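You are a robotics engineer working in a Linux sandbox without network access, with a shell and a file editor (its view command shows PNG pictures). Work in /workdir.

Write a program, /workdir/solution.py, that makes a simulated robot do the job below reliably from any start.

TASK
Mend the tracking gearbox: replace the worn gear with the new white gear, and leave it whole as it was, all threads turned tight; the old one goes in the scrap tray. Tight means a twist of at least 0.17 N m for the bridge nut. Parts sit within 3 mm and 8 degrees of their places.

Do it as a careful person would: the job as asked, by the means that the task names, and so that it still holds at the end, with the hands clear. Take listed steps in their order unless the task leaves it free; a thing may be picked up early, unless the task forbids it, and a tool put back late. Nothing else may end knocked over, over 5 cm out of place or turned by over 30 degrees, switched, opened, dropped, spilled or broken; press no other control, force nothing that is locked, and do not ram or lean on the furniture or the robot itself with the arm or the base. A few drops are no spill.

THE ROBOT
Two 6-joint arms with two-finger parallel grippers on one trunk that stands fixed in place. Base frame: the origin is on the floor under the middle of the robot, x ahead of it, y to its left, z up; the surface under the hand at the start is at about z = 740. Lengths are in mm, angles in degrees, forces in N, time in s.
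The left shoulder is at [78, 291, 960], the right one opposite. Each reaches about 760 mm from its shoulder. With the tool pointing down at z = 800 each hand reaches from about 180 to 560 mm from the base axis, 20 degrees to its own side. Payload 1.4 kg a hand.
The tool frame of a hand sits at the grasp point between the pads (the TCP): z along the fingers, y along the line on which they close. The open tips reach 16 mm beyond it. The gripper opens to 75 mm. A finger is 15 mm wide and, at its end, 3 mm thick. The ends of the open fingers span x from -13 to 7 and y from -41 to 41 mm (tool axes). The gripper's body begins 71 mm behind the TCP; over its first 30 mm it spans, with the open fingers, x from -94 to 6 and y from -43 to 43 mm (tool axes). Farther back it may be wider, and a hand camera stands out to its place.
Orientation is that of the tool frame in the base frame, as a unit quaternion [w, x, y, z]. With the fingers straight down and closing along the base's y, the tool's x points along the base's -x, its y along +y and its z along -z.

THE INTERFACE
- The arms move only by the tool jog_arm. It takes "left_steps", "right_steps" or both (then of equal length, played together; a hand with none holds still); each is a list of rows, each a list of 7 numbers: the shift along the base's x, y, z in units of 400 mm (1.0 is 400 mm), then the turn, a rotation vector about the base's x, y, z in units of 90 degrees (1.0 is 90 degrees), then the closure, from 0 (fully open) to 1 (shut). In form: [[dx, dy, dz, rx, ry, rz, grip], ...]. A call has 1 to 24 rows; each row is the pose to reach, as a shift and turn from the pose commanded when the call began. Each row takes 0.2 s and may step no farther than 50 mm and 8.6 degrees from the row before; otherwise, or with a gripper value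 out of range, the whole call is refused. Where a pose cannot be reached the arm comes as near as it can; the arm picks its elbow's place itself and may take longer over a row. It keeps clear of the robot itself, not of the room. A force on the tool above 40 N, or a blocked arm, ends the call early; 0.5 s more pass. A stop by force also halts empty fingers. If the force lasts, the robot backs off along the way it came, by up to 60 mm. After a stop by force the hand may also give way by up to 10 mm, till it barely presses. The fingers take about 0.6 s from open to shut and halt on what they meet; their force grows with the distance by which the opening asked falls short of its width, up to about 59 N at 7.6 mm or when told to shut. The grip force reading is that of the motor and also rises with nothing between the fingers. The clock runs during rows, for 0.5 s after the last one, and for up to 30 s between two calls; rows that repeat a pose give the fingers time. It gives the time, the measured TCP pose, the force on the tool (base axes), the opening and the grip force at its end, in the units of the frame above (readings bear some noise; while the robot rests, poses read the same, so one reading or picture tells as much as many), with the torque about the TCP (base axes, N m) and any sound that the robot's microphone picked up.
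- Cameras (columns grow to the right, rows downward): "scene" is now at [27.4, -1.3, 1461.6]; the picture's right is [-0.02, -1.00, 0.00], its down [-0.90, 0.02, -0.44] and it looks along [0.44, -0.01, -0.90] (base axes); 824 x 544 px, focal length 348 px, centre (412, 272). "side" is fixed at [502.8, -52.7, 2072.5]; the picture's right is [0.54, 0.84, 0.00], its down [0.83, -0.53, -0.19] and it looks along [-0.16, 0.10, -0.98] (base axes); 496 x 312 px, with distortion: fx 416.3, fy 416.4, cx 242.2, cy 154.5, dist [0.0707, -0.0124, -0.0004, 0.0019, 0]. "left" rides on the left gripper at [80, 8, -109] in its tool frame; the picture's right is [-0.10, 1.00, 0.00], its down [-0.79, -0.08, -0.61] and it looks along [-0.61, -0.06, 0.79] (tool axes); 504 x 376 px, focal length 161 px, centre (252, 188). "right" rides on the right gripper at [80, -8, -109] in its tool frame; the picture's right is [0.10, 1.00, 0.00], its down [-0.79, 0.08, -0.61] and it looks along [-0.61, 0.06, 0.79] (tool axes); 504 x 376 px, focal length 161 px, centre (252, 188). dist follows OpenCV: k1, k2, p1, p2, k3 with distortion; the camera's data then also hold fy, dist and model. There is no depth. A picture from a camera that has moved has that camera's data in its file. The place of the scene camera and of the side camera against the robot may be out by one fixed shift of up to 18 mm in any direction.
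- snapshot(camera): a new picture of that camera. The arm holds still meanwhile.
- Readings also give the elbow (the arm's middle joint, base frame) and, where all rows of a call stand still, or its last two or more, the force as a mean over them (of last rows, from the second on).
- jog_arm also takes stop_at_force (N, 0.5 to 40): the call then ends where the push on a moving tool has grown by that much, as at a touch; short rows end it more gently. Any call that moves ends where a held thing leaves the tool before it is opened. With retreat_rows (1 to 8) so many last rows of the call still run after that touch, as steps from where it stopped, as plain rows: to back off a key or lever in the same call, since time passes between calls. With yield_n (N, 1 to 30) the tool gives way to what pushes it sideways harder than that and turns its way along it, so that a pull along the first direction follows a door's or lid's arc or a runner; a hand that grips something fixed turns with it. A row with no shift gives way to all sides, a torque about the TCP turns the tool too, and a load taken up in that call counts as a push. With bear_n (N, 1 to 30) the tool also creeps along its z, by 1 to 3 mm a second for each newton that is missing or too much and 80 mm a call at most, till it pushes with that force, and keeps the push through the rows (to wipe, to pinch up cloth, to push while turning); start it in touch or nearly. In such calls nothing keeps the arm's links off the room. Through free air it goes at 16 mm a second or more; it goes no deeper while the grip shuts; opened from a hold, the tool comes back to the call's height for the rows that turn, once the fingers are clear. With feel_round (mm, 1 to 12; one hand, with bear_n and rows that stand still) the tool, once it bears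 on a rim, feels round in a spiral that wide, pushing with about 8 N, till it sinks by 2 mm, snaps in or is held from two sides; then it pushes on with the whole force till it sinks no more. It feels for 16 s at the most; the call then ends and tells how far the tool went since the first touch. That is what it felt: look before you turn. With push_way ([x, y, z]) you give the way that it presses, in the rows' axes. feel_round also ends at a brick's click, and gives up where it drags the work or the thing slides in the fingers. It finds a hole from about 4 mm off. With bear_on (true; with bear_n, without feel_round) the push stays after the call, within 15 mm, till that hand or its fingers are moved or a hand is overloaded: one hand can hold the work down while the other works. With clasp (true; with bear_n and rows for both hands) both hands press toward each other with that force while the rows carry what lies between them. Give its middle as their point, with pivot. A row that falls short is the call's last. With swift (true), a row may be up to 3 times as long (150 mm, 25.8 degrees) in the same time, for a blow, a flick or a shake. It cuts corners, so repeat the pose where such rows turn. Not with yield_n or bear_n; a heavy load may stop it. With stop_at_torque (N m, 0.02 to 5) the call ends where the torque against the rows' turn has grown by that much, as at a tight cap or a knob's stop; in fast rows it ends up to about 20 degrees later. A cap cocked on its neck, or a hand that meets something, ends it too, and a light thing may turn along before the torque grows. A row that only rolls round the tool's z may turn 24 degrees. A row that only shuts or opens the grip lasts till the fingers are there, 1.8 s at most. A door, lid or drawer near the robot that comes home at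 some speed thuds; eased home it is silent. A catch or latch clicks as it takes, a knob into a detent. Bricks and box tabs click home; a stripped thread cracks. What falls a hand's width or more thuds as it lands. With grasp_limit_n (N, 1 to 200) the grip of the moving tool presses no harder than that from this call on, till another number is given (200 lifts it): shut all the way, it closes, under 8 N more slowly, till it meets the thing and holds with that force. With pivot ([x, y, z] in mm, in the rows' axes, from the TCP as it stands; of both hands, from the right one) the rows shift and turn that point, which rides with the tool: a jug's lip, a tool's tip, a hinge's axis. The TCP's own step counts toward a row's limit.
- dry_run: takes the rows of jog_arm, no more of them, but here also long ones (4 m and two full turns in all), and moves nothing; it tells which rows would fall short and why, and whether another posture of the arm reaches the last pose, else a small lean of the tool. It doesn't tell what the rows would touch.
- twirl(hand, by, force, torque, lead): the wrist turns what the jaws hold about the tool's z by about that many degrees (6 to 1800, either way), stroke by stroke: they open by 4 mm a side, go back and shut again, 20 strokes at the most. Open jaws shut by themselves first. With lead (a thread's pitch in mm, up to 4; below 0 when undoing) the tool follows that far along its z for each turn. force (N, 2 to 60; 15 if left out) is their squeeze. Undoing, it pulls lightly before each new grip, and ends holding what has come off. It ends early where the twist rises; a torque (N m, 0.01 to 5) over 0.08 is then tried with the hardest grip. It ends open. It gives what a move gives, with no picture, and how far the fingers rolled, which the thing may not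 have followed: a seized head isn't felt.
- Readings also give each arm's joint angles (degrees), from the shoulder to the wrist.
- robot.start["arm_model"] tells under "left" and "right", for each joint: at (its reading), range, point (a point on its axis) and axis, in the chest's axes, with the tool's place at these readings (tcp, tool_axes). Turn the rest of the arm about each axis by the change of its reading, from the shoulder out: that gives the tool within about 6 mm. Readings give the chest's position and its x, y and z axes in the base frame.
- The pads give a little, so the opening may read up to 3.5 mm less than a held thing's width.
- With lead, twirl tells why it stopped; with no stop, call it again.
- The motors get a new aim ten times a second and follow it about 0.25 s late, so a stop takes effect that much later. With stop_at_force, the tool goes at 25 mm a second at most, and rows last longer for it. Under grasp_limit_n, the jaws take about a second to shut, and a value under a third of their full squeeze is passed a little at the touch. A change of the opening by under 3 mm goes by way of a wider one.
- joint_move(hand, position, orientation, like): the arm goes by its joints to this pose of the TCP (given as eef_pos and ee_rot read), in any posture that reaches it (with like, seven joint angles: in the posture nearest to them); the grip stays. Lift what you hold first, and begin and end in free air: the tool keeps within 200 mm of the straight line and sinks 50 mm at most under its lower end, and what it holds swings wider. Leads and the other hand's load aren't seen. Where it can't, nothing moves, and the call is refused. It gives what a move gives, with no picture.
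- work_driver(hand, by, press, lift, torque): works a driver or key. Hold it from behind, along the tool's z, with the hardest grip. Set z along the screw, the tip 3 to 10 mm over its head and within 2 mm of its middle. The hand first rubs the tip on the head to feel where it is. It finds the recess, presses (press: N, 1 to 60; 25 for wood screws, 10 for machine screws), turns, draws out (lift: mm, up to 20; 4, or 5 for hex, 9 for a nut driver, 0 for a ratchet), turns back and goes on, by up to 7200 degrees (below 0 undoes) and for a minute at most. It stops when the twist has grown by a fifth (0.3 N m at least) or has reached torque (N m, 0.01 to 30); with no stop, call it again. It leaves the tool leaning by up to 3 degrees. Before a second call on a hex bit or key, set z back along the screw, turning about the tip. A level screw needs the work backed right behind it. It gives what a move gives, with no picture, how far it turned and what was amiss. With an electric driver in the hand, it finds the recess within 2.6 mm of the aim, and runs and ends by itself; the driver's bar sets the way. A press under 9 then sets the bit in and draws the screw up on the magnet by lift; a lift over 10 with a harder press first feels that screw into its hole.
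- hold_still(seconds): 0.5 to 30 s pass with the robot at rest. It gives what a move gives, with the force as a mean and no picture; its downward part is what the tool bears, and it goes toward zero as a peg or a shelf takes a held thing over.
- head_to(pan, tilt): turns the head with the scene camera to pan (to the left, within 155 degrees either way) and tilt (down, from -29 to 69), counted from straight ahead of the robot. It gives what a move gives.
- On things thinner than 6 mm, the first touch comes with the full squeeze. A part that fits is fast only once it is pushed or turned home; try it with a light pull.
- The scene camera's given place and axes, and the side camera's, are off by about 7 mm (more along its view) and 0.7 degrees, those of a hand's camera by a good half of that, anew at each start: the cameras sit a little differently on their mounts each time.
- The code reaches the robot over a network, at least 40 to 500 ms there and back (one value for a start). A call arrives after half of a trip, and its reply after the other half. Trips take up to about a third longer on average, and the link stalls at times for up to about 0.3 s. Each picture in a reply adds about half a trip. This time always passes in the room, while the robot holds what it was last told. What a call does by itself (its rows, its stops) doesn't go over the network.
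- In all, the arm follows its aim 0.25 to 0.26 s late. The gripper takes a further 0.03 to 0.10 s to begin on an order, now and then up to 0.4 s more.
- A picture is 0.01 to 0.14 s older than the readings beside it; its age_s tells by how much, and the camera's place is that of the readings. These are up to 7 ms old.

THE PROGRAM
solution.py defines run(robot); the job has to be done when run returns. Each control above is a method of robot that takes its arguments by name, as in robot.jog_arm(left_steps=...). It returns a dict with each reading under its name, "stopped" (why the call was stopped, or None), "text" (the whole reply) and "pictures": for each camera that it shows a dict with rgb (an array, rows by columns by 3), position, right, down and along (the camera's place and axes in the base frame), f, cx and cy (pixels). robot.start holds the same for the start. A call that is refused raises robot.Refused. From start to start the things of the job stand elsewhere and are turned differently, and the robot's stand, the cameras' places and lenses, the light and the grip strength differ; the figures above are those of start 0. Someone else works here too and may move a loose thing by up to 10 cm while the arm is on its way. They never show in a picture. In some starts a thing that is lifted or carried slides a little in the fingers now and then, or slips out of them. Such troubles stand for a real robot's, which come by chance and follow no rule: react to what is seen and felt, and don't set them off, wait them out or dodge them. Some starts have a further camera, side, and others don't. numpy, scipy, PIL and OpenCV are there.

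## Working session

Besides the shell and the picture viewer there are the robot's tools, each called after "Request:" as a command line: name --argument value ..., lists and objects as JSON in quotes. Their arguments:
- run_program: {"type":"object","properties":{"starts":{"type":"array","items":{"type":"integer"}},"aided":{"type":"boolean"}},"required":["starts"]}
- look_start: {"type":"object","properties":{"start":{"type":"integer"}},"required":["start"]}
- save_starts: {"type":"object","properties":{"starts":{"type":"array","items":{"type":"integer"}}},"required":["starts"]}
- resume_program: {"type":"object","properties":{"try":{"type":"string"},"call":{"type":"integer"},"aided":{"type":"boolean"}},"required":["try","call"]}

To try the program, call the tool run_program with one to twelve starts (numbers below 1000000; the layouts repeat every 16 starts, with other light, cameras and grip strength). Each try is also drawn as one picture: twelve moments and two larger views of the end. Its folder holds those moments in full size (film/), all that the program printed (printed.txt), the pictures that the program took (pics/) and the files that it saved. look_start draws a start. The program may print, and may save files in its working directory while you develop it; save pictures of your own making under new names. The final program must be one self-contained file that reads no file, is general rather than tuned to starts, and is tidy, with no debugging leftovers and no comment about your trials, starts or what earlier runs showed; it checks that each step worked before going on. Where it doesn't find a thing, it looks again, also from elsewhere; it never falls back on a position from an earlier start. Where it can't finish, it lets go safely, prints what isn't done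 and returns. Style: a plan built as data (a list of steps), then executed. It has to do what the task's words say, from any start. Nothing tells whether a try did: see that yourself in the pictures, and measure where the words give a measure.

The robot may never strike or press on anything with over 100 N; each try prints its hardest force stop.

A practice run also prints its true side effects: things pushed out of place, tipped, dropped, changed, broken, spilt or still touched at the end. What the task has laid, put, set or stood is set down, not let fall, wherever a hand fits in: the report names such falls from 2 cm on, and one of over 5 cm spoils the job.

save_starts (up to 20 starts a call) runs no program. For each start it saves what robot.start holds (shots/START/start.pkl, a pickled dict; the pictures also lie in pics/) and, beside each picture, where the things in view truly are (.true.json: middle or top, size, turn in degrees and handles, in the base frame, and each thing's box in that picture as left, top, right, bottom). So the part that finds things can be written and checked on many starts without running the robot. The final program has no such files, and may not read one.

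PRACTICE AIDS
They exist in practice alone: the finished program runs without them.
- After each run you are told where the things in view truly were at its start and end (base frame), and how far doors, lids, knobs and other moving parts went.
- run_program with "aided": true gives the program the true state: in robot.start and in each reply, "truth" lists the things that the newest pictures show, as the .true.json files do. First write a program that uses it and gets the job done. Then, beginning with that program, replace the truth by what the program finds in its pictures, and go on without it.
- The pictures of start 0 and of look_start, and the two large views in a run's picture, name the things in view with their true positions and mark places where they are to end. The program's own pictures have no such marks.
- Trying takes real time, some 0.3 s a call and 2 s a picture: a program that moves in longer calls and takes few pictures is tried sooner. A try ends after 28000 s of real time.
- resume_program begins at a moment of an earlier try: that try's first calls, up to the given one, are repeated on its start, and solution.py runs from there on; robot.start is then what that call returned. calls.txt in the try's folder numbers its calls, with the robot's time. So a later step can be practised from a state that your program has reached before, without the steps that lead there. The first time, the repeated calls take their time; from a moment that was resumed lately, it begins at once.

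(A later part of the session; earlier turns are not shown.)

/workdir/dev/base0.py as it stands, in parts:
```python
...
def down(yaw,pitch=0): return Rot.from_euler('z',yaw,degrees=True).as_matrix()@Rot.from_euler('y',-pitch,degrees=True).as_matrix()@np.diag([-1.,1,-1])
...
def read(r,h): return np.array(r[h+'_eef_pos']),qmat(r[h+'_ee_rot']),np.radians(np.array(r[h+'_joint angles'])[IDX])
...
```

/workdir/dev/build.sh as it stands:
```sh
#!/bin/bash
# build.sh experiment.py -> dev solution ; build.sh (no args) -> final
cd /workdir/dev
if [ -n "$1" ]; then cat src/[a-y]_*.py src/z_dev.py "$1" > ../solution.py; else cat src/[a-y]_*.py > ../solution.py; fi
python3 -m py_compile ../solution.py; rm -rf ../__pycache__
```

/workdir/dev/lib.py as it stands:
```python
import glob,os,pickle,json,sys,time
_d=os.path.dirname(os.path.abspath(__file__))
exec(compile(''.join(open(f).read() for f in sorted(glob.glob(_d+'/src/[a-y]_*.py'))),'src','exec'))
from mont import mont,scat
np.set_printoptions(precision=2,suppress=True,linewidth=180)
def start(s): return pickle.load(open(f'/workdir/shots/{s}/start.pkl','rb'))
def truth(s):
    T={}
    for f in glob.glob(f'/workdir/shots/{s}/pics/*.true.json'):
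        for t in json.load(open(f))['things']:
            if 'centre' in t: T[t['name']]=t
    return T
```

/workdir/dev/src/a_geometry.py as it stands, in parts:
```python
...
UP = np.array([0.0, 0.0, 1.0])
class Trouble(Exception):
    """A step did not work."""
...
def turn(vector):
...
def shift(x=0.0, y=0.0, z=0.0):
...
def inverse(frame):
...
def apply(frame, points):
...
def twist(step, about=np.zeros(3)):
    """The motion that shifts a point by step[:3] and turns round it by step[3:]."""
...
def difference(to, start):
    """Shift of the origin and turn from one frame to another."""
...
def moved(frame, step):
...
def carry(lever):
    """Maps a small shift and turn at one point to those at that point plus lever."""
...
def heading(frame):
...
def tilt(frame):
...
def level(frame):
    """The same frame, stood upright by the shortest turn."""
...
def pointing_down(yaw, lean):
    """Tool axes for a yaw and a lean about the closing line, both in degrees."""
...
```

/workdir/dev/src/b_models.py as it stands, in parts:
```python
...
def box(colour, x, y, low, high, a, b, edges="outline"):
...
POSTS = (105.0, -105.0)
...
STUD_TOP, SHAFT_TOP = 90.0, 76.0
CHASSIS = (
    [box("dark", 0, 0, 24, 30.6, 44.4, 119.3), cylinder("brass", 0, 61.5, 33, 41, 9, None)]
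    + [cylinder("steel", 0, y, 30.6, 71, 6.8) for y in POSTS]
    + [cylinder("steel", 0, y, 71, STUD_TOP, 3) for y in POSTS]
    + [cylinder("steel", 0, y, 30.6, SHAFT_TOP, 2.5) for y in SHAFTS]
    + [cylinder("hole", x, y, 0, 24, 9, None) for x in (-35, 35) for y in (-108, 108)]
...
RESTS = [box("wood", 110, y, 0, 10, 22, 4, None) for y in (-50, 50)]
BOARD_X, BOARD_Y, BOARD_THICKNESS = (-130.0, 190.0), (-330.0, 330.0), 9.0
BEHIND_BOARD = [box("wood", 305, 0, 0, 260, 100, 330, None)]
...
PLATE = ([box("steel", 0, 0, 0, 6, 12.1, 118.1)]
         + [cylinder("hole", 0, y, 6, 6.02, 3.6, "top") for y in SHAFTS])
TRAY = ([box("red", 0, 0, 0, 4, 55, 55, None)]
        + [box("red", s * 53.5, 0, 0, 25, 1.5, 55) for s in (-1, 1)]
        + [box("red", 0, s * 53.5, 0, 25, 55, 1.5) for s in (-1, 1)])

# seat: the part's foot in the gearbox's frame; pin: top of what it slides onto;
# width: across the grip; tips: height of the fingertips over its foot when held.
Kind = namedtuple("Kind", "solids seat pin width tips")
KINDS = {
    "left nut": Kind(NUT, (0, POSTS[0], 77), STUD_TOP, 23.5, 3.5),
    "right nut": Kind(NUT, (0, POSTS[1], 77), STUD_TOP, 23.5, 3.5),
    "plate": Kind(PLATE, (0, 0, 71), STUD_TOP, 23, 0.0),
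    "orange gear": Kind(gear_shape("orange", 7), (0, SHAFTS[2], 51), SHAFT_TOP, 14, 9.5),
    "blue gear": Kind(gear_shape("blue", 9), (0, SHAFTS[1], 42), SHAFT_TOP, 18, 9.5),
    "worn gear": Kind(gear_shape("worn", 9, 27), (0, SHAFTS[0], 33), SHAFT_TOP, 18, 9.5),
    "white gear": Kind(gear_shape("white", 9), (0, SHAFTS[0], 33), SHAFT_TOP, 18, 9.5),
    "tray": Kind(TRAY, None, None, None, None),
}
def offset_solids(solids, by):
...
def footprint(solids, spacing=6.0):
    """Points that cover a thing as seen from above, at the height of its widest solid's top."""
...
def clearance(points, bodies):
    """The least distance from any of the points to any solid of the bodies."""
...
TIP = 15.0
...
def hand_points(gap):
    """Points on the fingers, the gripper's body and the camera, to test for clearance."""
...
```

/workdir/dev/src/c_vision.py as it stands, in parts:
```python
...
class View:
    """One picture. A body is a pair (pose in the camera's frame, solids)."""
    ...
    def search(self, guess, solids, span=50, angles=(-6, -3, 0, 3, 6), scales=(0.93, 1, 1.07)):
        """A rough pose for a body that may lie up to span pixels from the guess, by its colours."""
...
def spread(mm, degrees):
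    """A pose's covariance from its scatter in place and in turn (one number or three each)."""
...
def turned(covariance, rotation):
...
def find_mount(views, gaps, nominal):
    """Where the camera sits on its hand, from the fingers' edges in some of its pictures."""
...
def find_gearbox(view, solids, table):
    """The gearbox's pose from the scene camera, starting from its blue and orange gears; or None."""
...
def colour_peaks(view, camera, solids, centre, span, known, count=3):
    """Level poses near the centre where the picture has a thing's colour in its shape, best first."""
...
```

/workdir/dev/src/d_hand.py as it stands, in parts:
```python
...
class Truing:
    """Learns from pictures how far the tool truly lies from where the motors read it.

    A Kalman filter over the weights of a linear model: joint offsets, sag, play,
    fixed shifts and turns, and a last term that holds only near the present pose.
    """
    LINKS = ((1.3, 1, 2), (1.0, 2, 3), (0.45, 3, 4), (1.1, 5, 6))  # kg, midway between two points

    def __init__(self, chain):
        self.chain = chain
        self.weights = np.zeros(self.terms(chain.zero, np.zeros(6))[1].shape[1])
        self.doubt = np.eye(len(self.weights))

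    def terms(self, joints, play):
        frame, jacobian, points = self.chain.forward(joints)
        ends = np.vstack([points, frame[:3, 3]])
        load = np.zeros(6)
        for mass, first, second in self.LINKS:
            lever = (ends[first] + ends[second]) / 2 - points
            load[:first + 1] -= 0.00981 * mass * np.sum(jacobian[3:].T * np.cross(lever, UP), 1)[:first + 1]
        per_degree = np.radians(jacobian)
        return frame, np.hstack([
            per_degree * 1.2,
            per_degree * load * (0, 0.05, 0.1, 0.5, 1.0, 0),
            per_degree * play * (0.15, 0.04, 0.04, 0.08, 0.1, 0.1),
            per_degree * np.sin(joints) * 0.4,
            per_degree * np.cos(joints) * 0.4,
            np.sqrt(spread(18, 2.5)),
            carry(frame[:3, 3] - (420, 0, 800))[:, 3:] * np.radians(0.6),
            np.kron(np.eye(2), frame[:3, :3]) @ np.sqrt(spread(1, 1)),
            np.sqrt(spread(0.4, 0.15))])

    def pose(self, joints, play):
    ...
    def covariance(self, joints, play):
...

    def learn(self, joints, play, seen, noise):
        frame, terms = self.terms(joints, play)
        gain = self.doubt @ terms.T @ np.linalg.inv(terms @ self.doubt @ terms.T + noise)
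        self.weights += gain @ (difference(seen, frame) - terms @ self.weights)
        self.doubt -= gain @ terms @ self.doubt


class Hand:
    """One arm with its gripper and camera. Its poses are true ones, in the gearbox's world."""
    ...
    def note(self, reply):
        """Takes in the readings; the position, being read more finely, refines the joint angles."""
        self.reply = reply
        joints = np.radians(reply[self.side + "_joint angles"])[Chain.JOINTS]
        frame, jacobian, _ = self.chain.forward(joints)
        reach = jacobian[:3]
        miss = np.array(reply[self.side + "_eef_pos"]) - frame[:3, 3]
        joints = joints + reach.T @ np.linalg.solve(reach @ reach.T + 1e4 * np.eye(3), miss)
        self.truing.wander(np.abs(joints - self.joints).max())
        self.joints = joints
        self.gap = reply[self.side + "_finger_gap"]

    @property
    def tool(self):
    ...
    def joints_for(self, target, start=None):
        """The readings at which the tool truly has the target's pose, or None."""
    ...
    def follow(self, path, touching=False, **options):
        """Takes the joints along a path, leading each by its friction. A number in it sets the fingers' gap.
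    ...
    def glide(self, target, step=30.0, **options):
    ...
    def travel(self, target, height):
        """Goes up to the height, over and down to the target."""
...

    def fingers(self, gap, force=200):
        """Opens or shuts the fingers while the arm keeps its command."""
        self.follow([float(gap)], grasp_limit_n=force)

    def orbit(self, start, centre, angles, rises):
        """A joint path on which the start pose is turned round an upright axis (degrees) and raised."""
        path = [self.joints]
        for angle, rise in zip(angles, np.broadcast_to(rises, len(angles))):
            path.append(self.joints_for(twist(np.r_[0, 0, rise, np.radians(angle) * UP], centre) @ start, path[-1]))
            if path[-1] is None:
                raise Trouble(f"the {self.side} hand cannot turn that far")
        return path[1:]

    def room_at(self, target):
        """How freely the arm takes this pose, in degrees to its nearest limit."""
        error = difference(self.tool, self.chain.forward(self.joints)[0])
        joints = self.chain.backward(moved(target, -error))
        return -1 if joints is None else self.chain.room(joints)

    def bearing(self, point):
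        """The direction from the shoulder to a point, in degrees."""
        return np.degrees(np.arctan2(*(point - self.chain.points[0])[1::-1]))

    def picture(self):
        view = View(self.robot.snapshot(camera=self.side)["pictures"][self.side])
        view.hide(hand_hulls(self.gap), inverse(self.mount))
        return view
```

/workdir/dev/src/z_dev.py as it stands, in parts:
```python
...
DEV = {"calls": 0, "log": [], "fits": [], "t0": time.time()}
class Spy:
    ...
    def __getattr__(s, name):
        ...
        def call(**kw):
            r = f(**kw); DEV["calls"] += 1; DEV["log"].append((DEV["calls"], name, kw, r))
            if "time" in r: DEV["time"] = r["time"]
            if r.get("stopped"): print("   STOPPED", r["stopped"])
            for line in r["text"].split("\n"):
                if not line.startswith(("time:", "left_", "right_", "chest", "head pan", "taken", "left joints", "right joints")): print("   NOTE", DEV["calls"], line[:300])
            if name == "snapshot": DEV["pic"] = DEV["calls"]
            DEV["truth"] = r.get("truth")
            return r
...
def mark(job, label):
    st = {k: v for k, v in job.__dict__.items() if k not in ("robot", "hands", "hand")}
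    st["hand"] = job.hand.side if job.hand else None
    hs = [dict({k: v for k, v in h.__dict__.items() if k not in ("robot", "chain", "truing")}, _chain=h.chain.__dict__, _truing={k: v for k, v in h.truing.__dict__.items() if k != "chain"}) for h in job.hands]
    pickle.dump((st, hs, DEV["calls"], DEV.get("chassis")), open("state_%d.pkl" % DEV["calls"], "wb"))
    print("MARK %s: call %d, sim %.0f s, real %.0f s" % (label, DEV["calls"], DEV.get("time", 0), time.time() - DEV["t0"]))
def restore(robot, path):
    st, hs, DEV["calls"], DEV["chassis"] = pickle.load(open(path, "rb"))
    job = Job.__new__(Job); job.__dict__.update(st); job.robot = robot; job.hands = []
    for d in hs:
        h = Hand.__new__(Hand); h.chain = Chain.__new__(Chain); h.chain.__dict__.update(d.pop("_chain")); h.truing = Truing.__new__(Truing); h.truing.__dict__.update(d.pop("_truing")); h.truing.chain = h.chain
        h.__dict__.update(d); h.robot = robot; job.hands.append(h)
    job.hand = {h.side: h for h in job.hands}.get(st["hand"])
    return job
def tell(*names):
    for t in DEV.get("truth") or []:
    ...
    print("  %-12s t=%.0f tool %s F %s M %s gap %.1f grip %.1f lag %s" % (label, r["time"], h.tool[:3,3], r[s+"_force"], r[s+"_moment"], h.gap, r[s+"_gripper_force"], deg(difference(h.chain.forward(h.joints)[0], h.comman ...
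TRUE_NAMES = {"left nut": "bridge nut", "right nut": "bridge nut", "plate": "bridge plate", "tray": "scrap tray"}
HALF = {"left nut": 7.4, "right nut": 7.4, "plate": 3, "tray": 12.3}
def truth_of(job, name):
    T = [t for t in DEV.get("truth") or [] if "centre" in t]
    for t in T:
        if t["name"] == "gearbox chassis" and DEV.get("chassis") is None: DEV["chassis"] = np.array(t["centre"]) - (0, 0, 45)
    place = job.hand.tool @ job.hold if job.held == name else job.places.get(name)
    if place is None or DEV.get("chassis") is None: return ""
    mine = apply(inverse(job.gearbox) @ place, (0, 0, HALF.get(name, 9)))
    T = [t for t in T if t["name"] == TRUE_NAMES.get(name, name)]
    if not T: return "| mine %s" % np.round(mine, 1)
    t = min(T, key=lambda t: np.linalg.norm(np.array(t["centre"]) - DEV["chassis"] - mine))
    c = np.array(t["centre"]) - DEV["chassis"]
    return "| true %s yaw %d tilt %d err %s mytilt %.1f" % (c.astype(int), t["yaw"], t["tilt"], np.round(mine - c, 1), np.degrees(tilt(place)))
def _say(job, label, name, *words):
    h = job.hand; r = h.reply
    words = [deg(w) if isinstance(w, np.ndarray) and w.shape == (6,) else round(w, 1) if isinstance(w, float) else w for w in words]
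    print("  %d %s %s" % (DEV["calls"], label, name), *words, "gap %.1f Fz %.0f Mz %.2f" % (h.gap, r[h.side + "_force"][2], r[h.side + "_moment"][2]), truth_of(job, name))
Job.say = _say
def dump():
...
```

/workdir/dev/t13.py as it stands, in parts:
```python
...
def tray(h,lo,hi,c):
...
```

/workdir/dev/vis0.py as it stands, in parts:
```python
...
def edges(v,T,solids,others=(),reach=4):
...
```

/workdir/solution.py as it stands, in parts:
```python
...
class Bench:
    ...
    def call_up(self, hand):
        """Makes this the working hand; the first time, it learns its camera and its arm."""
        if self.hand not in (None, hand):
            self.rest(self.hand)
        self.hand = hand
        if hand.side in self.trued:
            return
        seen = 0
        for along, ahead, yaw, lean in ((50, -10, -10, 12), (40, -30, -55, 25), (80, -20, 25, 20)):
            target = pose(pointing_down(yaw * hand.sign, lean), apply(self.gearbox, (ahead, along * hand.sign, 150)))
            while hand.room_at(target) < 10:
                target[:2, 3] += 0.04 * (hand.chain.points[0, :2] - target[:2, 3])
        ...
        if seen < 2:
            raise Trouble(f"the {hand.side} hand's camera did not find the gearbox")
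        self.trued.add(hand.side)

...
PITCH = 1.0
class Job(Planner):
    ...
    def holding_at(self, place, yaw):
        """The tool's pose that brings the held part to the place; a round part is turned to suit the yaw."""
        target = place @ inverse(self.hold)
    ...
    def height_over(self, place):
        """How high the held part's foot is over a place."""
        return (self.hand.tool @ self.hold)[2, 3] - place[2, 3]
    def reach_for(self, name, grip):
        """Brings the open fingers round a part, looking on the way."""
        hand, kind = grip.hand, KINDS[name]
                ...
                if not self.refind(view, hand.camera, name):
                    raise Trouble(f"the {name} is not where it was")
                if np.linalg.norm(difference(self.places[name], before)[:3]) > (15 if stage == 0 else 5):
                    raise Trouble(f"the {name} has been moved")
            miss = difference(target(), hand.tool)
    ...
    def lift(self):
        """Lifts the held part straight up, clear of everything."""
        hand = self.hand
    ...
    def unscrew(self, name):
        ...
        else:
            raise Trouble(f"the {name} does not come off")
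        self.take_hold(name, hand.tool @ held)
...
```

```bash
cd /workdir/dev; cp -r src src_v1; python3 - <<'EOF'
import re
p='src/b_models.py'; s=open(p).read()
s=s.replace('''TRAY = ([box("red", 0, 0, 0, 4, 55, 55, None)]
        + [box("red", s * 53.5, 0, 0, 25, 1.5, 55) for s in (-1, 1)]
        + [box("red", 0, s * 53.5, 0, 25, 55, 1.5) for s in (-1, 1)])
''','''TRAY = ([box("red", 0, 0, 0, 4, 53.3, 53.3, None)]
        + [box("red", s * 51.3, 0, 1.5, 24, 2, 50) for s in (-1, 1)]
        + [box("red", 0, s * 51.3, 1.5, 24, 50, 2) for s in (-1, 1)])
''')
s=s.replace('''# seat: the part's foot in the gearbox's frame; pin: top of what it slides onto;
# width: across the grip; tips: height of the fingertips over its foot when held.
Kind = namedtuple("Kind", "solids seat pin width tips")''','''PITCH, THREAD = 1.0, 6.0  # of the studs: a nut comes free this high over its seat

# seat: the part's foot in the gearbox's frame; pin: top of what it slides onto;
# width: across the grip; tips: height of the fingertips over its foot when held;
# lands: how high over its seat it comes to rest when it is put on.
Kind = namedtuple("Kind", "solids seat pin width tips lands", defaults=[None] * 4 + [0.0])''')
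s=s.replace('STUD_TOP, 23.5, 3.5)','STUD_TOP, 23.5, 3.5, THREAD)')
s=s.replace('SHAFT_TOP, 14, 9.5','SHAFT_TOP, 17.5, 9.5').replace('SHAFT_TOP, 18, 9.5','SHAFT_TOP, 17.5, 9.5')
s=s.replace('Kind(TRAY, None, None, None, None)','Kind(TRAY)')
open(p,'w').write(s)

p='src/d_hand.py'; s=open(p).read()
s=s.replace('''    A Kalman filter over the weights of a linear model: joint offsets, sag, play,
    fixed shifts and turns, and a last term that holds only near the present pose.
    """''','''    A Kalman filter over the weights of a linear model: a motion of the gearbox,
    joint offsets, sag, play, fixed shifts and turns of the tool, and a last term
    that holds only near the present pose.
    """
    WORLD = np.sqrt(spread(18, 0.6))''')
s=s.replace('''        self.chain = chain
        self.weights''','''        self.chain = chain
        self.centre = np.zeros(3)
        self.weights''')
s=s.replace('''        return frame, np.hstack([
            per_degree * 1.2,''','''        return frame, np.hstack([
            carry(frame[:3, 3] - self.centre) @ self.WORLD,
            per_degree * 1.2,''')
s=s.replace('''            np.sqrt(spread(18, 2.5)),
            carry(frame[:3, 3] - (420, 0, 800))[:, 3:] * np.radians(0.6),
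''','''            np.eye(6)[:, 3:] * np.radians(2.5),
''')
s=s.replace('''    def learn(self, joints''','''    def unsettle(self, mm, degrees):
        """Allows for the gearbox having slid and turned on the board."""
        self.doubt[:6, :6] += spread((mm, mm, 0), (0, 0, degrees)) / np.diag(self.WORLD) ** 2

    def learn(self, joints''')
a=s.index('    def orbit(self'); b=s.index('    def room_at')
s=s[:a]+'''    def path(self, targets):
        """A joint path through poses that lie close together."""
        path = [self.joints]
        for target in targets:
            path.append(self.joints_for(target, path[-1]))
            if path[-1] is None:
                raise Trouble(f"the {self.side} hand cannot turn that far")
        return path[1:]

'''+s[b:]
s=s.replace('''    def fingers(self, gap, force=200):
        """Opens or shuts the fingers while the arm keeps its command."""
        self.follow([float(gap)], grasp_limit_n=force)

''','')
s=s.replace('''        self.gap = reply[self.side + "_finger_gap"]
''','''        self.gap = reply[self.side + "_finger_gap"]
        self.torque = reply[self.side + "_moment"][2]
''')
open(p,'w').write(s)
EOF
cat > src/e_bench.py <<'EOF'
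# ---------------------------------------------------------------- knowing what is where

class Bench:
    """What is known of the things on the board, and the looking that keeps it true."""

    def __init__(self, robot):
        self.robot = robot
        self.hands = [Hand(robot, side) for side in ("left", "right")]
        self.table = 740.0
        self.board = self.gearbox = None
        self.scene_error = None  # takes the scene camera's given pose to its true one
        self.seated = {name: 0.0 for name in KINDS if name not in ("white gear", "tray")}  # height over the seat
        self.lying = {}          # poses of the loose things
        self.hand = None         # the working hand, which alone is out over the board
        self.held = None         # name of the part in that hand
        self.hold = None         # its pose in the tool's frame
        self.taken = None        # the same when it was gripped
        self.trued = set()

    def seat(self, name, height=0.0):
        return self.gearbox @ shift(*KINDS[name].seat) @ shift(z=height)

    def place(self, name):
        """Where a thing is; None if that is not known."""
        if name in self.seated:
            return self.seat(name, np.clip(self.seated[name], 0, KINDS[name].lands))
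        return self.hand.tool @ self.hold if name == self.held else self.lying.get(name)

    def assembly(self, without=()):
        """The chassis with the parts that sit on it; the gears, having play, do not lend their edges."""
        solids = CHASSIS + RESTS
        for name in sorted(set(self.seated) - set(without)):
            part = offset_solids(KINDS[name].solids, (inverse(self.gearbox) @ self.place(name))[:3, 3])
            solids = solids + [s._replace(edges=None) if "gear" in name else s for s in part]
        return solids

    def loose(self, without=()):
        return [(place, KINDS[name].solids) for name, place in self.lying.items() if name not in without]

    def obstacles(self, without=()):
        return [(self.gearbox, self.assembly(without))] + self.loose(without)

    def inside_board(self, points):
        """How far inside the board's rim the outermost of the points lies."""
        local = apply(inverse(self.board), np.atleast_2d(points))[:, :2]
        return min((local - (BOARD_X[0], BOARD_Y[0])).min(), ((BOARD_X[1], BOARD_Y[1]) - local).min())

    @property
    def safe_height(self):
        return self.board[2, 3] + STUD_TOP + 50

    def unsettle(self, mm=0.6, degrees=0.25):
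        """The gearbox stands loose, so each touch may have moved it a little."""
        for hand in self.hands:
            hand.truing.unsettle(mm, degrees)

    # ---- hand pictures

    def look(self, at_gearbox=False):
        """Takes a hand picture; trues the arm on the gearbox and checks the held part in it."""
        view = self.hand.picture()
        if self.held:
            self.check_hold(view)
        if not self.true_up(view) and at_gearbox:
            self.unsettle(4, 1.5)
            if not self.true_up(view, wide=True):
                raise Trouble("the gearbox is not where it was")
        return view

    def true_up(self, view, wide=False):
        """Fits the gearbox to the view, which tells where the working hand truly is."""
        hand = self.hand
        camera = hand.camera
        back = inverse(camera)
        others = [(back @ place, solids) for place, solids in self.loose()]
        if self.held:
            others.append((inverse(hand.mount) @ self.hold, KINDS[self.held].solids))
        guess, solids, centre = back @ self.gearbox, self.assembly(), inverse(hand.mount)[:3, 3]
        doubt = turned(4 * hand.truing.covariance(hand.joints, hand.play) + spread(1.5, 0.5), back[:3, :3])
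        start = view.search(guess, solids) if wide else None
        fit = view.fit(guess, solids, others, centre, doubt, (8, 6, 4, 3, 2.5) if wide else (5, 3, 2.5), start)
        if fit.matched < 60 or fit.share < 0.5:
            return False
        seen = self.gearbox @ inverse(fit.frame) @ inverse(hand.mount)
        noise = np.linalg.inv(fit.information / 1.2 ** 2 + np.linalg.inv(spread(100, 30)))
        self.say("true", None, fit.matched, round(fit.share, 2), difference(seen, hand.tool))
        hand.truing.learn(hand.joints, hand.play, seen, turned(noise, camera[:3, :3]) + spread(0.1, 0.05))
        return True

    def fit_part(self, view, camera, name, guess, doubt, reaches=(5, 3, 2.5)):
        """Fits a part near a guessed pose, whose doubt is given in the world's axes; gives pose and fit."""
        back = inverse(camera)
        others = [(back @ place, solids) for place, solids in self.obstacles([name])]
        if self.held not in (None, name):
            others.append((back @ self.place(self.held), KINDS[self.held].solids))
        frame = back @ guess
        fit = view.fit(frame, KINDS[name].solids, others, frame[:3, 3], turned(doubt, back[:3, :3]), reaches)
        return camera @ fit.frame, fit

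    def check_hold(self, view):
        """Measures how the held part sits between the fingers."""
        hand = self.hand
        doubt = turned(spread((1.5, 0.25, 0.5), (0.3, 0.6, 0.4)), hand.tool[:3, :3])
        place, fit = self.fit_part(view, hand.camera, self.held, hand.tool @ self.taken, doubt)
        if fit.matched >= 12 and fit.share > 0.5:
            self.hold = inverse(hand.tool) @ place
        self.say("hold", self.held, fit.matched, round(fit.share, 2), difference(inverse(hand.tool) @ place, self.taken))

    def height_on_pin(self, view, name, expected):
        """How high over its seat the view shows a part; None if it does not show there."""
        place, fit = self.fit_part(view, self.hand.camera, name, self.seat(name, expected), spread((0.4, 0.4, 4), 0.3))
        self.say("on pin", name, fit.matched, round(fit.share, 2), difference(place, self.seat(name)))
        return place[2, 3] - self.seat(name)[2, 3] if fit.matched >= 12 and fit.share > 0.5 else None

    def refind(self, view, camera, name):
        """Looks for a loose thing where it was, else all over the board; tells whether it was found."""
        if name in self.lying and self.confirm(view, camera, name, self.lying[name]):
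            return True
        guesses = colour_peaks(view, camera, KINDS[name].solids, apply(self.board, (30, 0, 0)), 400, self.obstacles([name]))
        return any(self.inside_board(guess[:3, 3]) > -130 and self.confirm(view, camera, name, guess)
                   for guess in guesses)

    def confirm(self, view, camera, name, guess):
        """Takes a loose thing's pose from the view if the thing shows near the guess."""
        solids = KINDS[name].solids
        inside = self.inside_board(guess[:3, 3])
        rim = -solids[0].a < inside < 8
        guess = guess.copy() if rim else level(guess)
        if not rim:
            guess[2, 3] = self.board[2, 3] - (BOARD_THICKNESS if inside < 0 else 0)
        doubt = spread((6, 6, 3), (12, 12, 8)) if rim else spread((6, 6, 0.7), (0.4, 0.4, 8))
        place, fit = self.fit_part(view, camera, name, guess, doubt, (7, 5, 3, 2.5))
        found = fit.matched >= 12 and fit.share > 0.6
        if found:
            self.lying[name] = place
        self.say("confirm", name, found, fit.matched, round(fit.share, 2))
        return found

    # ---- the scene camera

    def rest(self, hand):
        """Brings a hand back beside the board."""
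        height = hand.tool[2, 3] if self.board is None else self.safe_height
        hand.travel(pose(pointing_down(0, 10), (240, 305 * hand.sign, self.table + 240)), height)
        if self.hand is hand and not self.held:
            self.hand = None

    def scene(self):
        return View(self.robot.snapshot(camera="scene")["pictures"]["scene"])

    def survey(self):
        """With both hands out of the way, finds the gearbox, the tray and the new gear."""
        for hand in self.hands:
            self.rest(hand)
        self.gearbox = np.eye(4)
        for head in (None, (0, 54), (15, 60), (-15, 60)):
            if head:
                self.robot.head_to(pan=head[0], tilt=head[1])
            view = self.scene()
            fit = find_gearbox(view, self.assembly(), self.table)
            if fit:
                break
        else:
            raise Trouble("the gearbox was not found")
        self.board = self.gearbox = level(view.given @ fit.frame)
        self.scene_error = self.gearbox @ inverse(view.given @ fit.frame)
        for hand in self.hands:
            hand.truing.centre = self.gearbox[:3, 3]
        for name in ("tray", "white gear"):
            self.refind(view, self.scene_error @ view.given, name)

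    def review(self):
        """Takes the working hand out of the way and finds everything anew with the scene camera."""
        if self.hand:
            self.rest(self.hand)
        view = self.scene()
        camera = self.scene_error @ view.given
        guess, solids = inverse(camera) @ self.gearbox, self.assembly()
        doubt = turned(spread((40, 40, 0.5), (0.2, 0.2, 15)), guess[:3, :3])
        others = [(inverse(camera) @ place, body) for place, body in self.loose()]
        fit = max((view.fit(guess, solids, others, guess[:3, 3], doubt, (5, 4, 3, 2.5, 2), start)
                   for start in (guess, view.search(guess, solids, 60, range(-16, 17, 4), (1,)))),
                  key=lambda fit: fit.matched)
        self.say("review", None, fit.matched, round(fit.share, 2), difference(camera @ fit.frame, self.gearbox))
        if fit.share > 0.55:
            if np.linalg.norm(difference(camera @ fit.frame, self.gearbox) * (1, 1, 0, 0, 0, POSTS[0])) > 15:
                self.gearbox = level(camera @ fit.frame)
                self.unsettle(4, 1.5)
            else:
                camera = self.gearbox @ inverse(fit.frame)
        for name in KINDS:
            if name not in self.seated and name != self.held:
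                self.refind(view, camera, name)

    # ---- looking from elsewhere

    def hover(self, ahead, aside, height, yaw, lean):
        """Takes the working hand over a point of the board, or as near to it as the arm goes freely."""
        hand = self.hand
        target = pose(pointing_down(yaw * hand.sign, lean), apply(self.gearbox, (ahead, aside * hand.sign, height)))
        for _ in range(40):
            if hand.room_at(target) < 10:
                outward = target[:2, 3] - hand.chain.points[0, :2]
                target[:2, 3] += 0.06 * outward * (330 / np.linalg.norm(outward) - 1)
        hand.travel(target, target[2, 3])

    def call_up(self, hand):
        """Makes this the working hand; the first time, it learns its camera and its arm."""
        if self.hand not in (None, hand):
            self.rest(self.hand)
        self.hand = hand
        if hand.side in self.trued:
            return
        seen = 0
        for ahead, aside, yaw, lean in ((-10, 50, -10, 12), (-30, 40, -55, 25), (-20, 80, 25, 20)):
            self.hover(ahead, aside, 150, yaw, lean)
            view = hand.picture()
            if not seen:
                hand.mount = find_mount([view], [hand.gap], hand.mount)[0]
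            seen += self.true_up(view, wide=True)
        if seen < 2:
            raise Trouble(f"the {hand.side} hand's camera did not find the gearbox")
        self.trued.add(hand.side)

    def locate(self, name):
        """Where a thing is; if that is not known, the hand cameras search the board for it."""
        for hand in [self.hand] if self.held else self.hands[::-1]:
            for ahead, aside in ((-40, 200), (90, 200), (90, 30), (-60, 30)):
                if self.place(name) is None:
                    self.call_up(hand)
                    self.hover(ahead, aside, 190, 0, 25)
                    view = self.look()
                    self.refind(view, hand.camera, name)
        if self.place(name) is None:
            raise Trouble(f"the {name} was not found")
        return self.place(name)


EOF
cat > src/f_grips.py <<'EOF'
# ---------------------------------------------------------------- choosing grips and spots

SLACK = 14.0  # how much wider than a part the fingers open round it

# lean: about the closing line; side: the tool's yaw against a long part's (both in degrees).
Grip = namedtuple("Grip", "hand lean side", defaults=[None])


def grip_pose(place, kind, yaw, lean):
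    """The tool's pose for holding a part that stands at the place; yaw and lean in degrees."""
    rotation = place[:3, :3] @ level(place)[:3, :3].T @ pointing_down(yaw, lean)
    tips = apply(place, (0, 0, kind.tips + 5 * np.sin(np.radians(lean))))
    return pose(rotation, tips - rotation @ (1 - lean / 12, 0, TIP))


class Planner(Bench):
    """Chooses hands, grips and spots on the board by reach and by clearance."""

    def awkwardness(self, name, grip, place, yaw):
        """The cost of holding a part so; infinite where the arm or the room forbids it."""
        hand, target = grip.hand, grip_pose(place, KINDS[name], yaw, grip.lean)
        room = hand.room_at(target)
        if room > 6:
            room = min(room, hand.room_at(shift(z=self.safe_height - target[2, 3]) @ target) + 3)
        if room <= 6:
            return np.inf
        points = apply(target, hand_points(KINDS[name].width + SLACK))
        gap = clearance(points, self.obstacles([name]) + [(self.board, BEHIND_BOARD)])
        if gap < 2 or points[-45:, 2].min() < self.board[2, 3] + 8:
            return np.inf
        return max(0, 22 - room) + 3 * max(0, 7 - gap) + 0.02 * hand.reach(place)

    def rate(self, name, grip, place):
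        """The least cost of a grip on a part at the place, and the tool's yaw that gives it."""
        if grip.side:
            yaw = np.degrees(heading(place)) + grip.side
            return self.awkwardness(name, grip, place, yaw), yaw
        bearing, best = grip.hand.bearing(place), (np.inf, 0.0)
        for aside in (0, 20, -20, 45, -45, 70, -70, 95, -95):
            if 0.02 * grip.hand.reach(place) + 0.06 * abs(aside) < best[0]:
                best = min(best, (self.awkwardness(name, grip, place, bearing + aside) + 0.06 * abs(aside), bearing + aside))
        return best

    def yaw_for(self, name, grip, place):
        cost, yaw = self.rate(name, grip, place)
        if cost == np.inf:
            raise Trouble(f"the {grip.hand.side} hand cannot hold the {name} there")
        return yaw

    def choose_grips(self, name, places, count=1):
        """The best grips that serve at all of the part's places, each with its cost."""
        found = []
        for lean in (10, 18, 26, 34, 42):
            for hand in self.hands:
                for side in (None,) if KINDS[name].solids[0].round else (-90, 90):
                    grip, cost = Grip(hand, lean, side), 0.5 * lean + 3 * (hand is not self.hand)
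                    limit = found[-1][0] if len(found) == count else np.inf
                    for place in places:
                        cost += self.rate(name, grip, place)[0] if cost < limit else 0
                    if cost < limit:
                        found = sorted(found + [(cost, grip)], key=lambda item: item[0])[:count]
        return found

    def choose_swing(self, name):
        """The grip that turns a nut through the longest stroke, and the yaws at that stroke's ends."""
        options = []
        for hand in self.hands:
            bearing = hand.bearing(self.seat(name))
            for lean in (8, 16, 24, 32):
                def fits(aside):
                    return hand.room_at(grip_pose(self.seat(name, 25), KINDS[name], bearing + aside, lean)) > 9
                reaches = [next((aside - 10 for aside in range(0, 101, 10) if not fits(way * aside)), 100)
                           for way in (-1, 1)]
                if sum(reaches) >= 60:
                    options.append((2 * lean - sum(reaches) + 0.1 * hand.reach(self.seat(name)),
                                    Grip(hand, lean), bearing - reaches[0], bearing + reaches[1]))
        if not options:
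            raise Trouble(f"no hand can turn the {name}")
        return min(options, key=lambda option: option[0])[1:]

    def free_spots(self, name):
        """Places on the board where the part would lie clear of everything; one is kept for the plate."""
        solids, others, spots = KINDS[name].solids, self.obstacles([name]), []
        if name != "plate" and "plate" in self.seated:
            others.append((self.choose_move("plate", self.seat("plate"))[1], PLATE))
        shape = np.vstack([footprint(solids, 14) * (1, 1, 0) + height * UP for height in (5, 26)])
        for yaw in (0,) if solids[0].round else (0, -90, 90):
            for x in np.arange(BOARD_X[0] + 25, 100, 12):
                for y in np.arange(-280, 281, 20):
                    spot = self.board @ pose(turn(np.radians(yaw) * UP), (x, y, 0))
                    points = apply(spot, shape)
                    if self.inside_board(points) > 6 and clearance(points, others) > 16:
                        spots.append(spot)
        return spots

    def choose_move(self, name, source, grip=None, goal=None):
        """A grip for the part at its source (unless it has one) and a free spot that this grip serves too.

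        With a goal, some grip must lead on from the spot to there.
        """
        spots, best = self.free_spots(name), (np.inf, None, None)
        for cost, grip in [(0, grip)] if grip else self.choose_grips(name, [source], 6):
            detours = [0.03 * np.linalg.norm(difference(spot, source if goal is None else goal) * (1, 1, 0, 0, 0, 60))
                       + 0.06 * abs(np.clip(reach, 280, 400) - reach) for spot in spots for reach in [grip.hand.reach(spot)]]
            for k in np.argsort(detours)[:40]:
                total = 2 * cost + detours[k]
                total += self.rate(name, grip, spots[k])[0] if total + 7 < best[0] else np.inf
                if total < best[0] and (goal is None or self.choose_grips(name, [spots[k], goal])):
                    best = (total, grip, spots[k])
        if best[1] is None:
            raise Trouble(f"the {name} cannot be moved to a free spot")
        return best[1:]


EOF
python3 - <<'EOF'
p='/workdir/dev/src/d_hand.py'; s=open(p).read()
a=s.index('    def bearing(self'); b=s.index('    def picture')
s=s[:a]+'''    def bearing(self, place):
        """The direction from the shoulder to a place, in degrees."""
        return np.degrees(np.arctan2(*(place[:3, 3] - self.chain.points[0])[1::-1]))

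    def reach(self, place):
        """The level distance from the shoulder to a place."""
        return np.linalg.norm((place[:3, 3] - self.chain.points[0])[:2])

'''+s[b:]
open(p,'w').write(s)
EOF
cat > src/g_job.py <<'EOF'
# ---------------------------------------------------------------- moving the parts

class Mover(Planner):
    """Picks parts up, sets them down and slides them onto their pins."""
    grip = None  # how the held part is gripped

    def holding_at(self, place, yaw):
        """The tool's pose that brings the held part to the place; a round part is turned to suit the yaw."""
        target = place @ inverse(self.hold)
        if KINDS[self.held].solids[0].round:
            target = twist(np.r_[0, 0, 0, (np.radians(yaw) - heading(target)) * UP], place[:3, 3]) @ target
        return target

    def height_over(self, place):
        """How high the held part's foot is over a place."""
        return self.place(self.held)[2, 3] - place[2, 3]

    def check_grip(self, name):
        if abs(self.hand.gap - KINDS[name].width) > 4:
            raise Trouble(f"the {name} is not between the fingers")

    def reach_for(self, name, grip, yaw):
        """Brings the open fingers round a part, looking on the way."""
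        hand, kind = grip.hand, KINDS[name]
        self.call_up(hand)
        hand.closure = 1 - (kind.width + SLACK) / hand.OPEN

        def target():
            return grip_pose(self.place(name), kind, yaw, grip.lean)
        hand.travel(shift(z=36) @ target(), self.safe_height)
        for stage in range(4):
            view, before = self.look(name in self.seated), self.place(name)
            if name in self.lying and not self.refind(view, hand.camera, name):
                del self.lying[name]
                raise Trouble(f"the {name} is not where it was")
            if np.linalg.norm(difference(self.place(name), before)[:3]) > (5 if stage else 15):
                raise Trouble(f"the {name} has been moved")
            miss = difference(target(), hand.tool)
            self.say("reach", name, miss)
            if stage and np.linalg.norm(miss[:2]) < 2 and abs(miss[2]) < 2:
                return
            hand.glide(target(), 9)

    def take_hold(self, name, grip):
        """Notes that the shut fingers hold a part, which they have centred and squared."""
        self.check_grip(name)
        hold = inverse(self.hand.tool) @ self.place(name)
        hold[1, 3] = 0
        for axis in (2, 1) if grip.side else (2,):
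            hold = moved(hold, np.r_[0, 0, 0, np.cross(hold[:3, axis], hold[:3, axis] * (1, 0, 1))])
        self.held, self.grip, self.hold, self.taken = name, grip, hold, hold
        self.seated.pop(name, None)
        self.lying.pop(name, None)

    def grope(self, target, radius, phase):
        """Circles the held part round the target in a widening spiral."""
        centre = (target @ self.hold)[:3, 3]
        swing = 1 / POSTS[0] / 3 if self.grip.side else 0
        radii, angles = np.r_[np.linspace(0.5, radius, 22), 0, 0], phase + np.arange(24) * 2 * np.pi / 7.3
        steps = radii[:, None] * np.c_[np.cos(angles), np.sin(angles), np.zeros((24, 3)), swing * np.sin(1.45 * angles)]
        self.hand.follow(self.hand.path(twist(step, centre) @ target for step in steps), touching=True)

    def slide(self, yaw, height, slack, tries):
        """Slides the held part along its pin to within slack of a height over its seat, groping if it sticks."""
        name, target = self.held, self.holding_at(self.seat(self.held, height), yaw)
        self.hand.glide(target, 4, touching=True)
        self.unsettle()
        for attempt in range(tries + 1):
            self.check_grip(name)
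            self.say("slide", name, height, self.height_over(self.seat(name)), difference(self.hand.tool, target))
            if abs(self.height_over(self.seat(name, height))) < slack:
                return
            if attempt < tries:
                self.grope(target, 2.5 + 0.5 * attempt, 2.4 * attempt)
        raise Trouble(f"the {name} does not slide on its pin")

    def lift(self):
        """Lifts the held part straight up, clear of everything."""
        self.hand.glide(shift(z=self.safe_height - self.hand.tool[2, 3]) @ self.hand.tool, 6)
        self.check_grip(self.held)
        self.look()

    def pick(self, name, grip):
        kind, seated = KINDS[name], name in self.seated
        yaw = self.yaw_for(name, grip, self.place(name))
        self.reach_for(name, grip, yaw)
        self.hand.follow([0.0])
        self.take_hold(name, grip)
        if seated:
            clear = kind.pin - kind.seat[2] + 4
            for height in np.linspace(kind.lands, clear, int(clear / 20) + 2)[1:]:
                self.slide(yaw, height, 6, 2)
        self.lift()

    def let_go(self):
        """Opens the fingers and draws them up."""
        hand = self.hand
        hand.follow([hand.joints, min(hand.gap + SLACK, hand.OPEN)], touching=True)
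        self.held = None
        hand.glide(shift(z=40) @ hand.tool, 10)

    def put_down(self, spot):
        """Sets the held part down on the spot and lets go; gives a view of it."""
        hand, name = self.hand, self.held
        yaw = self.yaw_for(name, self.grip, spot)
        hand.travel(self.holding_at(shift(z=30) @ spot, yaw), self.safe_height)
        self.look()
        hand.glide(self.holding_at(shift(z=-2.5) @ spot, yaw), 6, touching=True)
        self.check_grip(name)
        self.say("down", name, self.height_over(spot))
        if self.height_over(spot) > 4.5:
            raise Trouble(f"something is in the way of the {name}")
        self.lying[name] = shift(z=-self.height_over(spot)) @ level(self.place(name))
        self.let_go()
        return self.look()

    def park(self, spot=None):
        """Lays the held part on a free spot of the board."""
        name = self.held
        view = self.put_down(self.choose_move(name, level(self.place(name)), self.grip)[1] if spot is None else spot)
        if not self.refind(view, self.hand.camera, name):
            del self.lying[name]
            raise Trouble(f"the {name} does not lie where it was put")

    def fetch(self, name, goal):
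        """Picks a part up so that it can go to the goal; one that lies askew or awkwardly is laid elsewhere first."""
        place = self.locate(name)
        grips = self.choose_grips(name, [place, goal]) if tilt(place) < np.radians(6) else []
        if not grips:
            grip, spot = self.choose_move(name, place, goal=goal)
            self.pick(name, grip)
            self.park(spot)
            grips = self.choose_grips(name, [self.place(name), goal])
        if not grips:
            raise Trouble(f"no hand can take the {name} to its place")
        self.pick(name, grips[0][1])


class Turner(Mover):
    """Turns the nuts, stroke by stroke. Yaws are in degrees; a falling yaw screws a nut down."""
    TORQUE = 0.32  # N m beyond the joints' friction; well over the 0.17 that counts as tight

    def yaw_on(self, name):
        """The tool's yaw, counted without a break across the whole stroke."""
        bearing = self.hand.bearing(self.seat(name))
        return bearing + (np.degrees(heading(self.hand.tool)) - bearing + 180) % 360 - 180

    def circle(self, name, grip, to, step=24.0, pitch=0.0, press=0.0):
        """A joint path round a nut from the present yaw to another, following a thread of that pitch."""
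        now = self.yaw_on(name)
        yaws = np.linspace(now, to, int(abs(to - now) / step) + 2)
        heights = np.clip(self.seated[name] + pitch * (yaws - now) / 360, 0, THREAD) - press * (yaws != now)
        return self.hand.path(grip_pose(self.seat(name, height), KINDS[name], yaw, grip.lean)
                              for yaw, height in zip(yaws, heights))

    def stroke(self, name, grip, to, step=24.0, press=0.0, **options):
        """Shuts the fingers on a nut and turns it to a yaw; tells whether nothing stopped it."""
        before, path = self.yaw_on(name), self.circle(name, grip, to, step, PITCH, press)
        done = self.hand.follow([path[0], 0.0] + path[1:], touching=True, swift=step > 8, **options)
        self.seated[name] += PITCH * (self.yaw_on(name) - before) / 360
        self.unsettle()
        self.say("stroke", name, self.seated[name], done)
        self.check_grip(name)
        return done

    def swing_back(self, name, grip, to):
        """Opens the fingers and takes them round the nut to a yaw."""
        hand = self.hand
        hand.follow([hand.joints, KINDS[name].width + SLACK] + self.circle(name, grip, to), swift=True)
        return self.look(True)

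    def comes_off(self, name):
        """Pulls lightly on the gripped nut; tells whether it follows, and goes back down."""
        hand = self.hand
        before = hand.tool
        hand.glide(shift(z=11) @ before, 4, touching=True)
        rise = hand.tool[2, 3] - before[2, 3]
        self.say("pull", name, rise)
        return rise

    def tighten(self, name, grip, middle):
        """Turns a nut on in small steps; tells whether it came to resist with the full torque."""
        hand, place = self.hand, self.place(name)

        def torque_at(yaw):
            hand.follow(hand.path([grip_pose(place, KINDS[name], yaw, grip.lean)]) * 6, touching=True)
            self.say("torque", name, yaw - middle, self.yaw_on(name) - middle)
            return hand.torque
        self.swing_back(name, grip, middle + 28)
        friction = np.mean([torque_at(middle + 24), torque_at(middle + 20)])
        hand.follow([0.0])
        self.unsettle()
        return any(torque_at(middle + aside) - friction > self.TORQUE for aside in range(12, -30, -4))


# ---------------------------------------------------------------- the steps of the plan

class Job(Turner):
    """Each step goes on from whatever state an earlier attempt has left, and checks its result."""

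    def unscrew(self, name):
        """Undoes a nut and lifts it off its stud."""
        if name not in self.seated:
            return
        grip, low, high = self.choose_swing(name)
        self.call_up(grip.hand)
        for yaw in (high, (low + high) / 2):
            self.hand.travel(grip_pose(self.seat(name, 36), KINDS[name], yaw, grip.lean), self.safe_height)
            self.look()
        self.reach_for(name, grip, low)
        while self.seated[name] < THREAD + 4 * PITCH:
            self.stroke(name, grip, high)
            if self.seated[name] > THREAD + 0.08 * PITCH:
                rise = self.comes_off(name)
                if rise > 5.5:
                    self.take_hold(name, grip)
                    self.hold = self.taken = inverse(self.hand.tool) @ shift(z=rise) @ self.place(name)
                    return self.lift()
            self.swing_back(name, grip, low)
        raise Trouble(f"the {name} does not come off")

    def take_off(self, name):
        """Lays a part of the gearbox on the board."""
        if name != self.held:
            self.locate(name)
        if name in self.seated:
            grip, spot = self.choose_move(name, self.place(name))
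            self.pick(name, grip)
            self.park(spot)
        elif name == self.held:
            self.park()

    def scrap(self, name):
        """Lays a part in the scrap tray."""
        def floor():
            return self.locate("tray") @ shift(z=TRAY[0].high)
        if name != self.held:
            self.fetch(name, floor())
        hand = self.hand
        hand.travel(self.holding_at(shift(z=60) @ floor(), self.yaw_for(name, self.grip, floor())), self.safe_height)
        view, before = self.look(), floor()
        if not self.refind(view, hand.camera, "tray") or np.linalg.norm(difference(floor(), before)[:3]) > 15:
            raise Trouble("the tray has been moved")
        view = self.put_down(floor())
        place, fit = self.fit_part(view, hand.camera, name, self.lying[name], spread((6, 6, 1.5), 0.5), (7, 5, 3, 2.5))
        self.say("scrapped", name, fit.matched, round(fit.share, 2))

    def fit_on(self, name):
        """Puts a part on its pin and lets it go there."""
        kind = KINDS[name]
        if self.held:
            self.park()
        if name not in self.seated:
            self.fetch(name, self.seat(name))
            hand, pin = self.hand, kind.pin - kind.seat[2]
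            yaw = self.yaw_for(name, self.grip, self.seat(name))
            hand.travel(self.holding_at(self.seat(name, pin + 16), yaw), self.safe_height)
            self.look(True)
            hand.glide(self.holding_at(self.seat(name, pin + 4), yaw), 3)
            self.look(True)
            self.slide(yaw, pin - 7, 3.5, 7)
            self.slide(yaw, kind.lands - 3, 5, 3)
            self.seated[name] = kind.lands
            self.let_go()
            self.height_on_pin(self.look(True), name, kind.lands)

    def screw_down(self, name):
        """Runs a nut down its stud and turns it tight."""
        self.fit_on(name)
        grip, low, high = self.choose_swing(name)
        self.reach_for(name, grip, high)
        while self.seated[name] > -3 * PITCH:
            near = self.seated[name] < PITCH * ((high - low) / 360 + 0.3)
            free = self.stroke(name, grip, low, 8 if near else 24, 3.0, stop_at_torque=0.25 if near else 0.4)
            if not free and self.tighten(name, grip, (low + high) / 2):
                self.seated[name] = 0.0
                self.let_go()
                self.height_on_pin(self.look(True), name, 0.0)
                return
            view = self.swing_back(name, grip, high)
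            self.height_on_pin(view, name, max(0, self.seated[name]))
        raise Trouble(f"the {name} does not go tight")

    def withdraw(self):
        """Takes the working hand clear of the work."""
        if self.hand:
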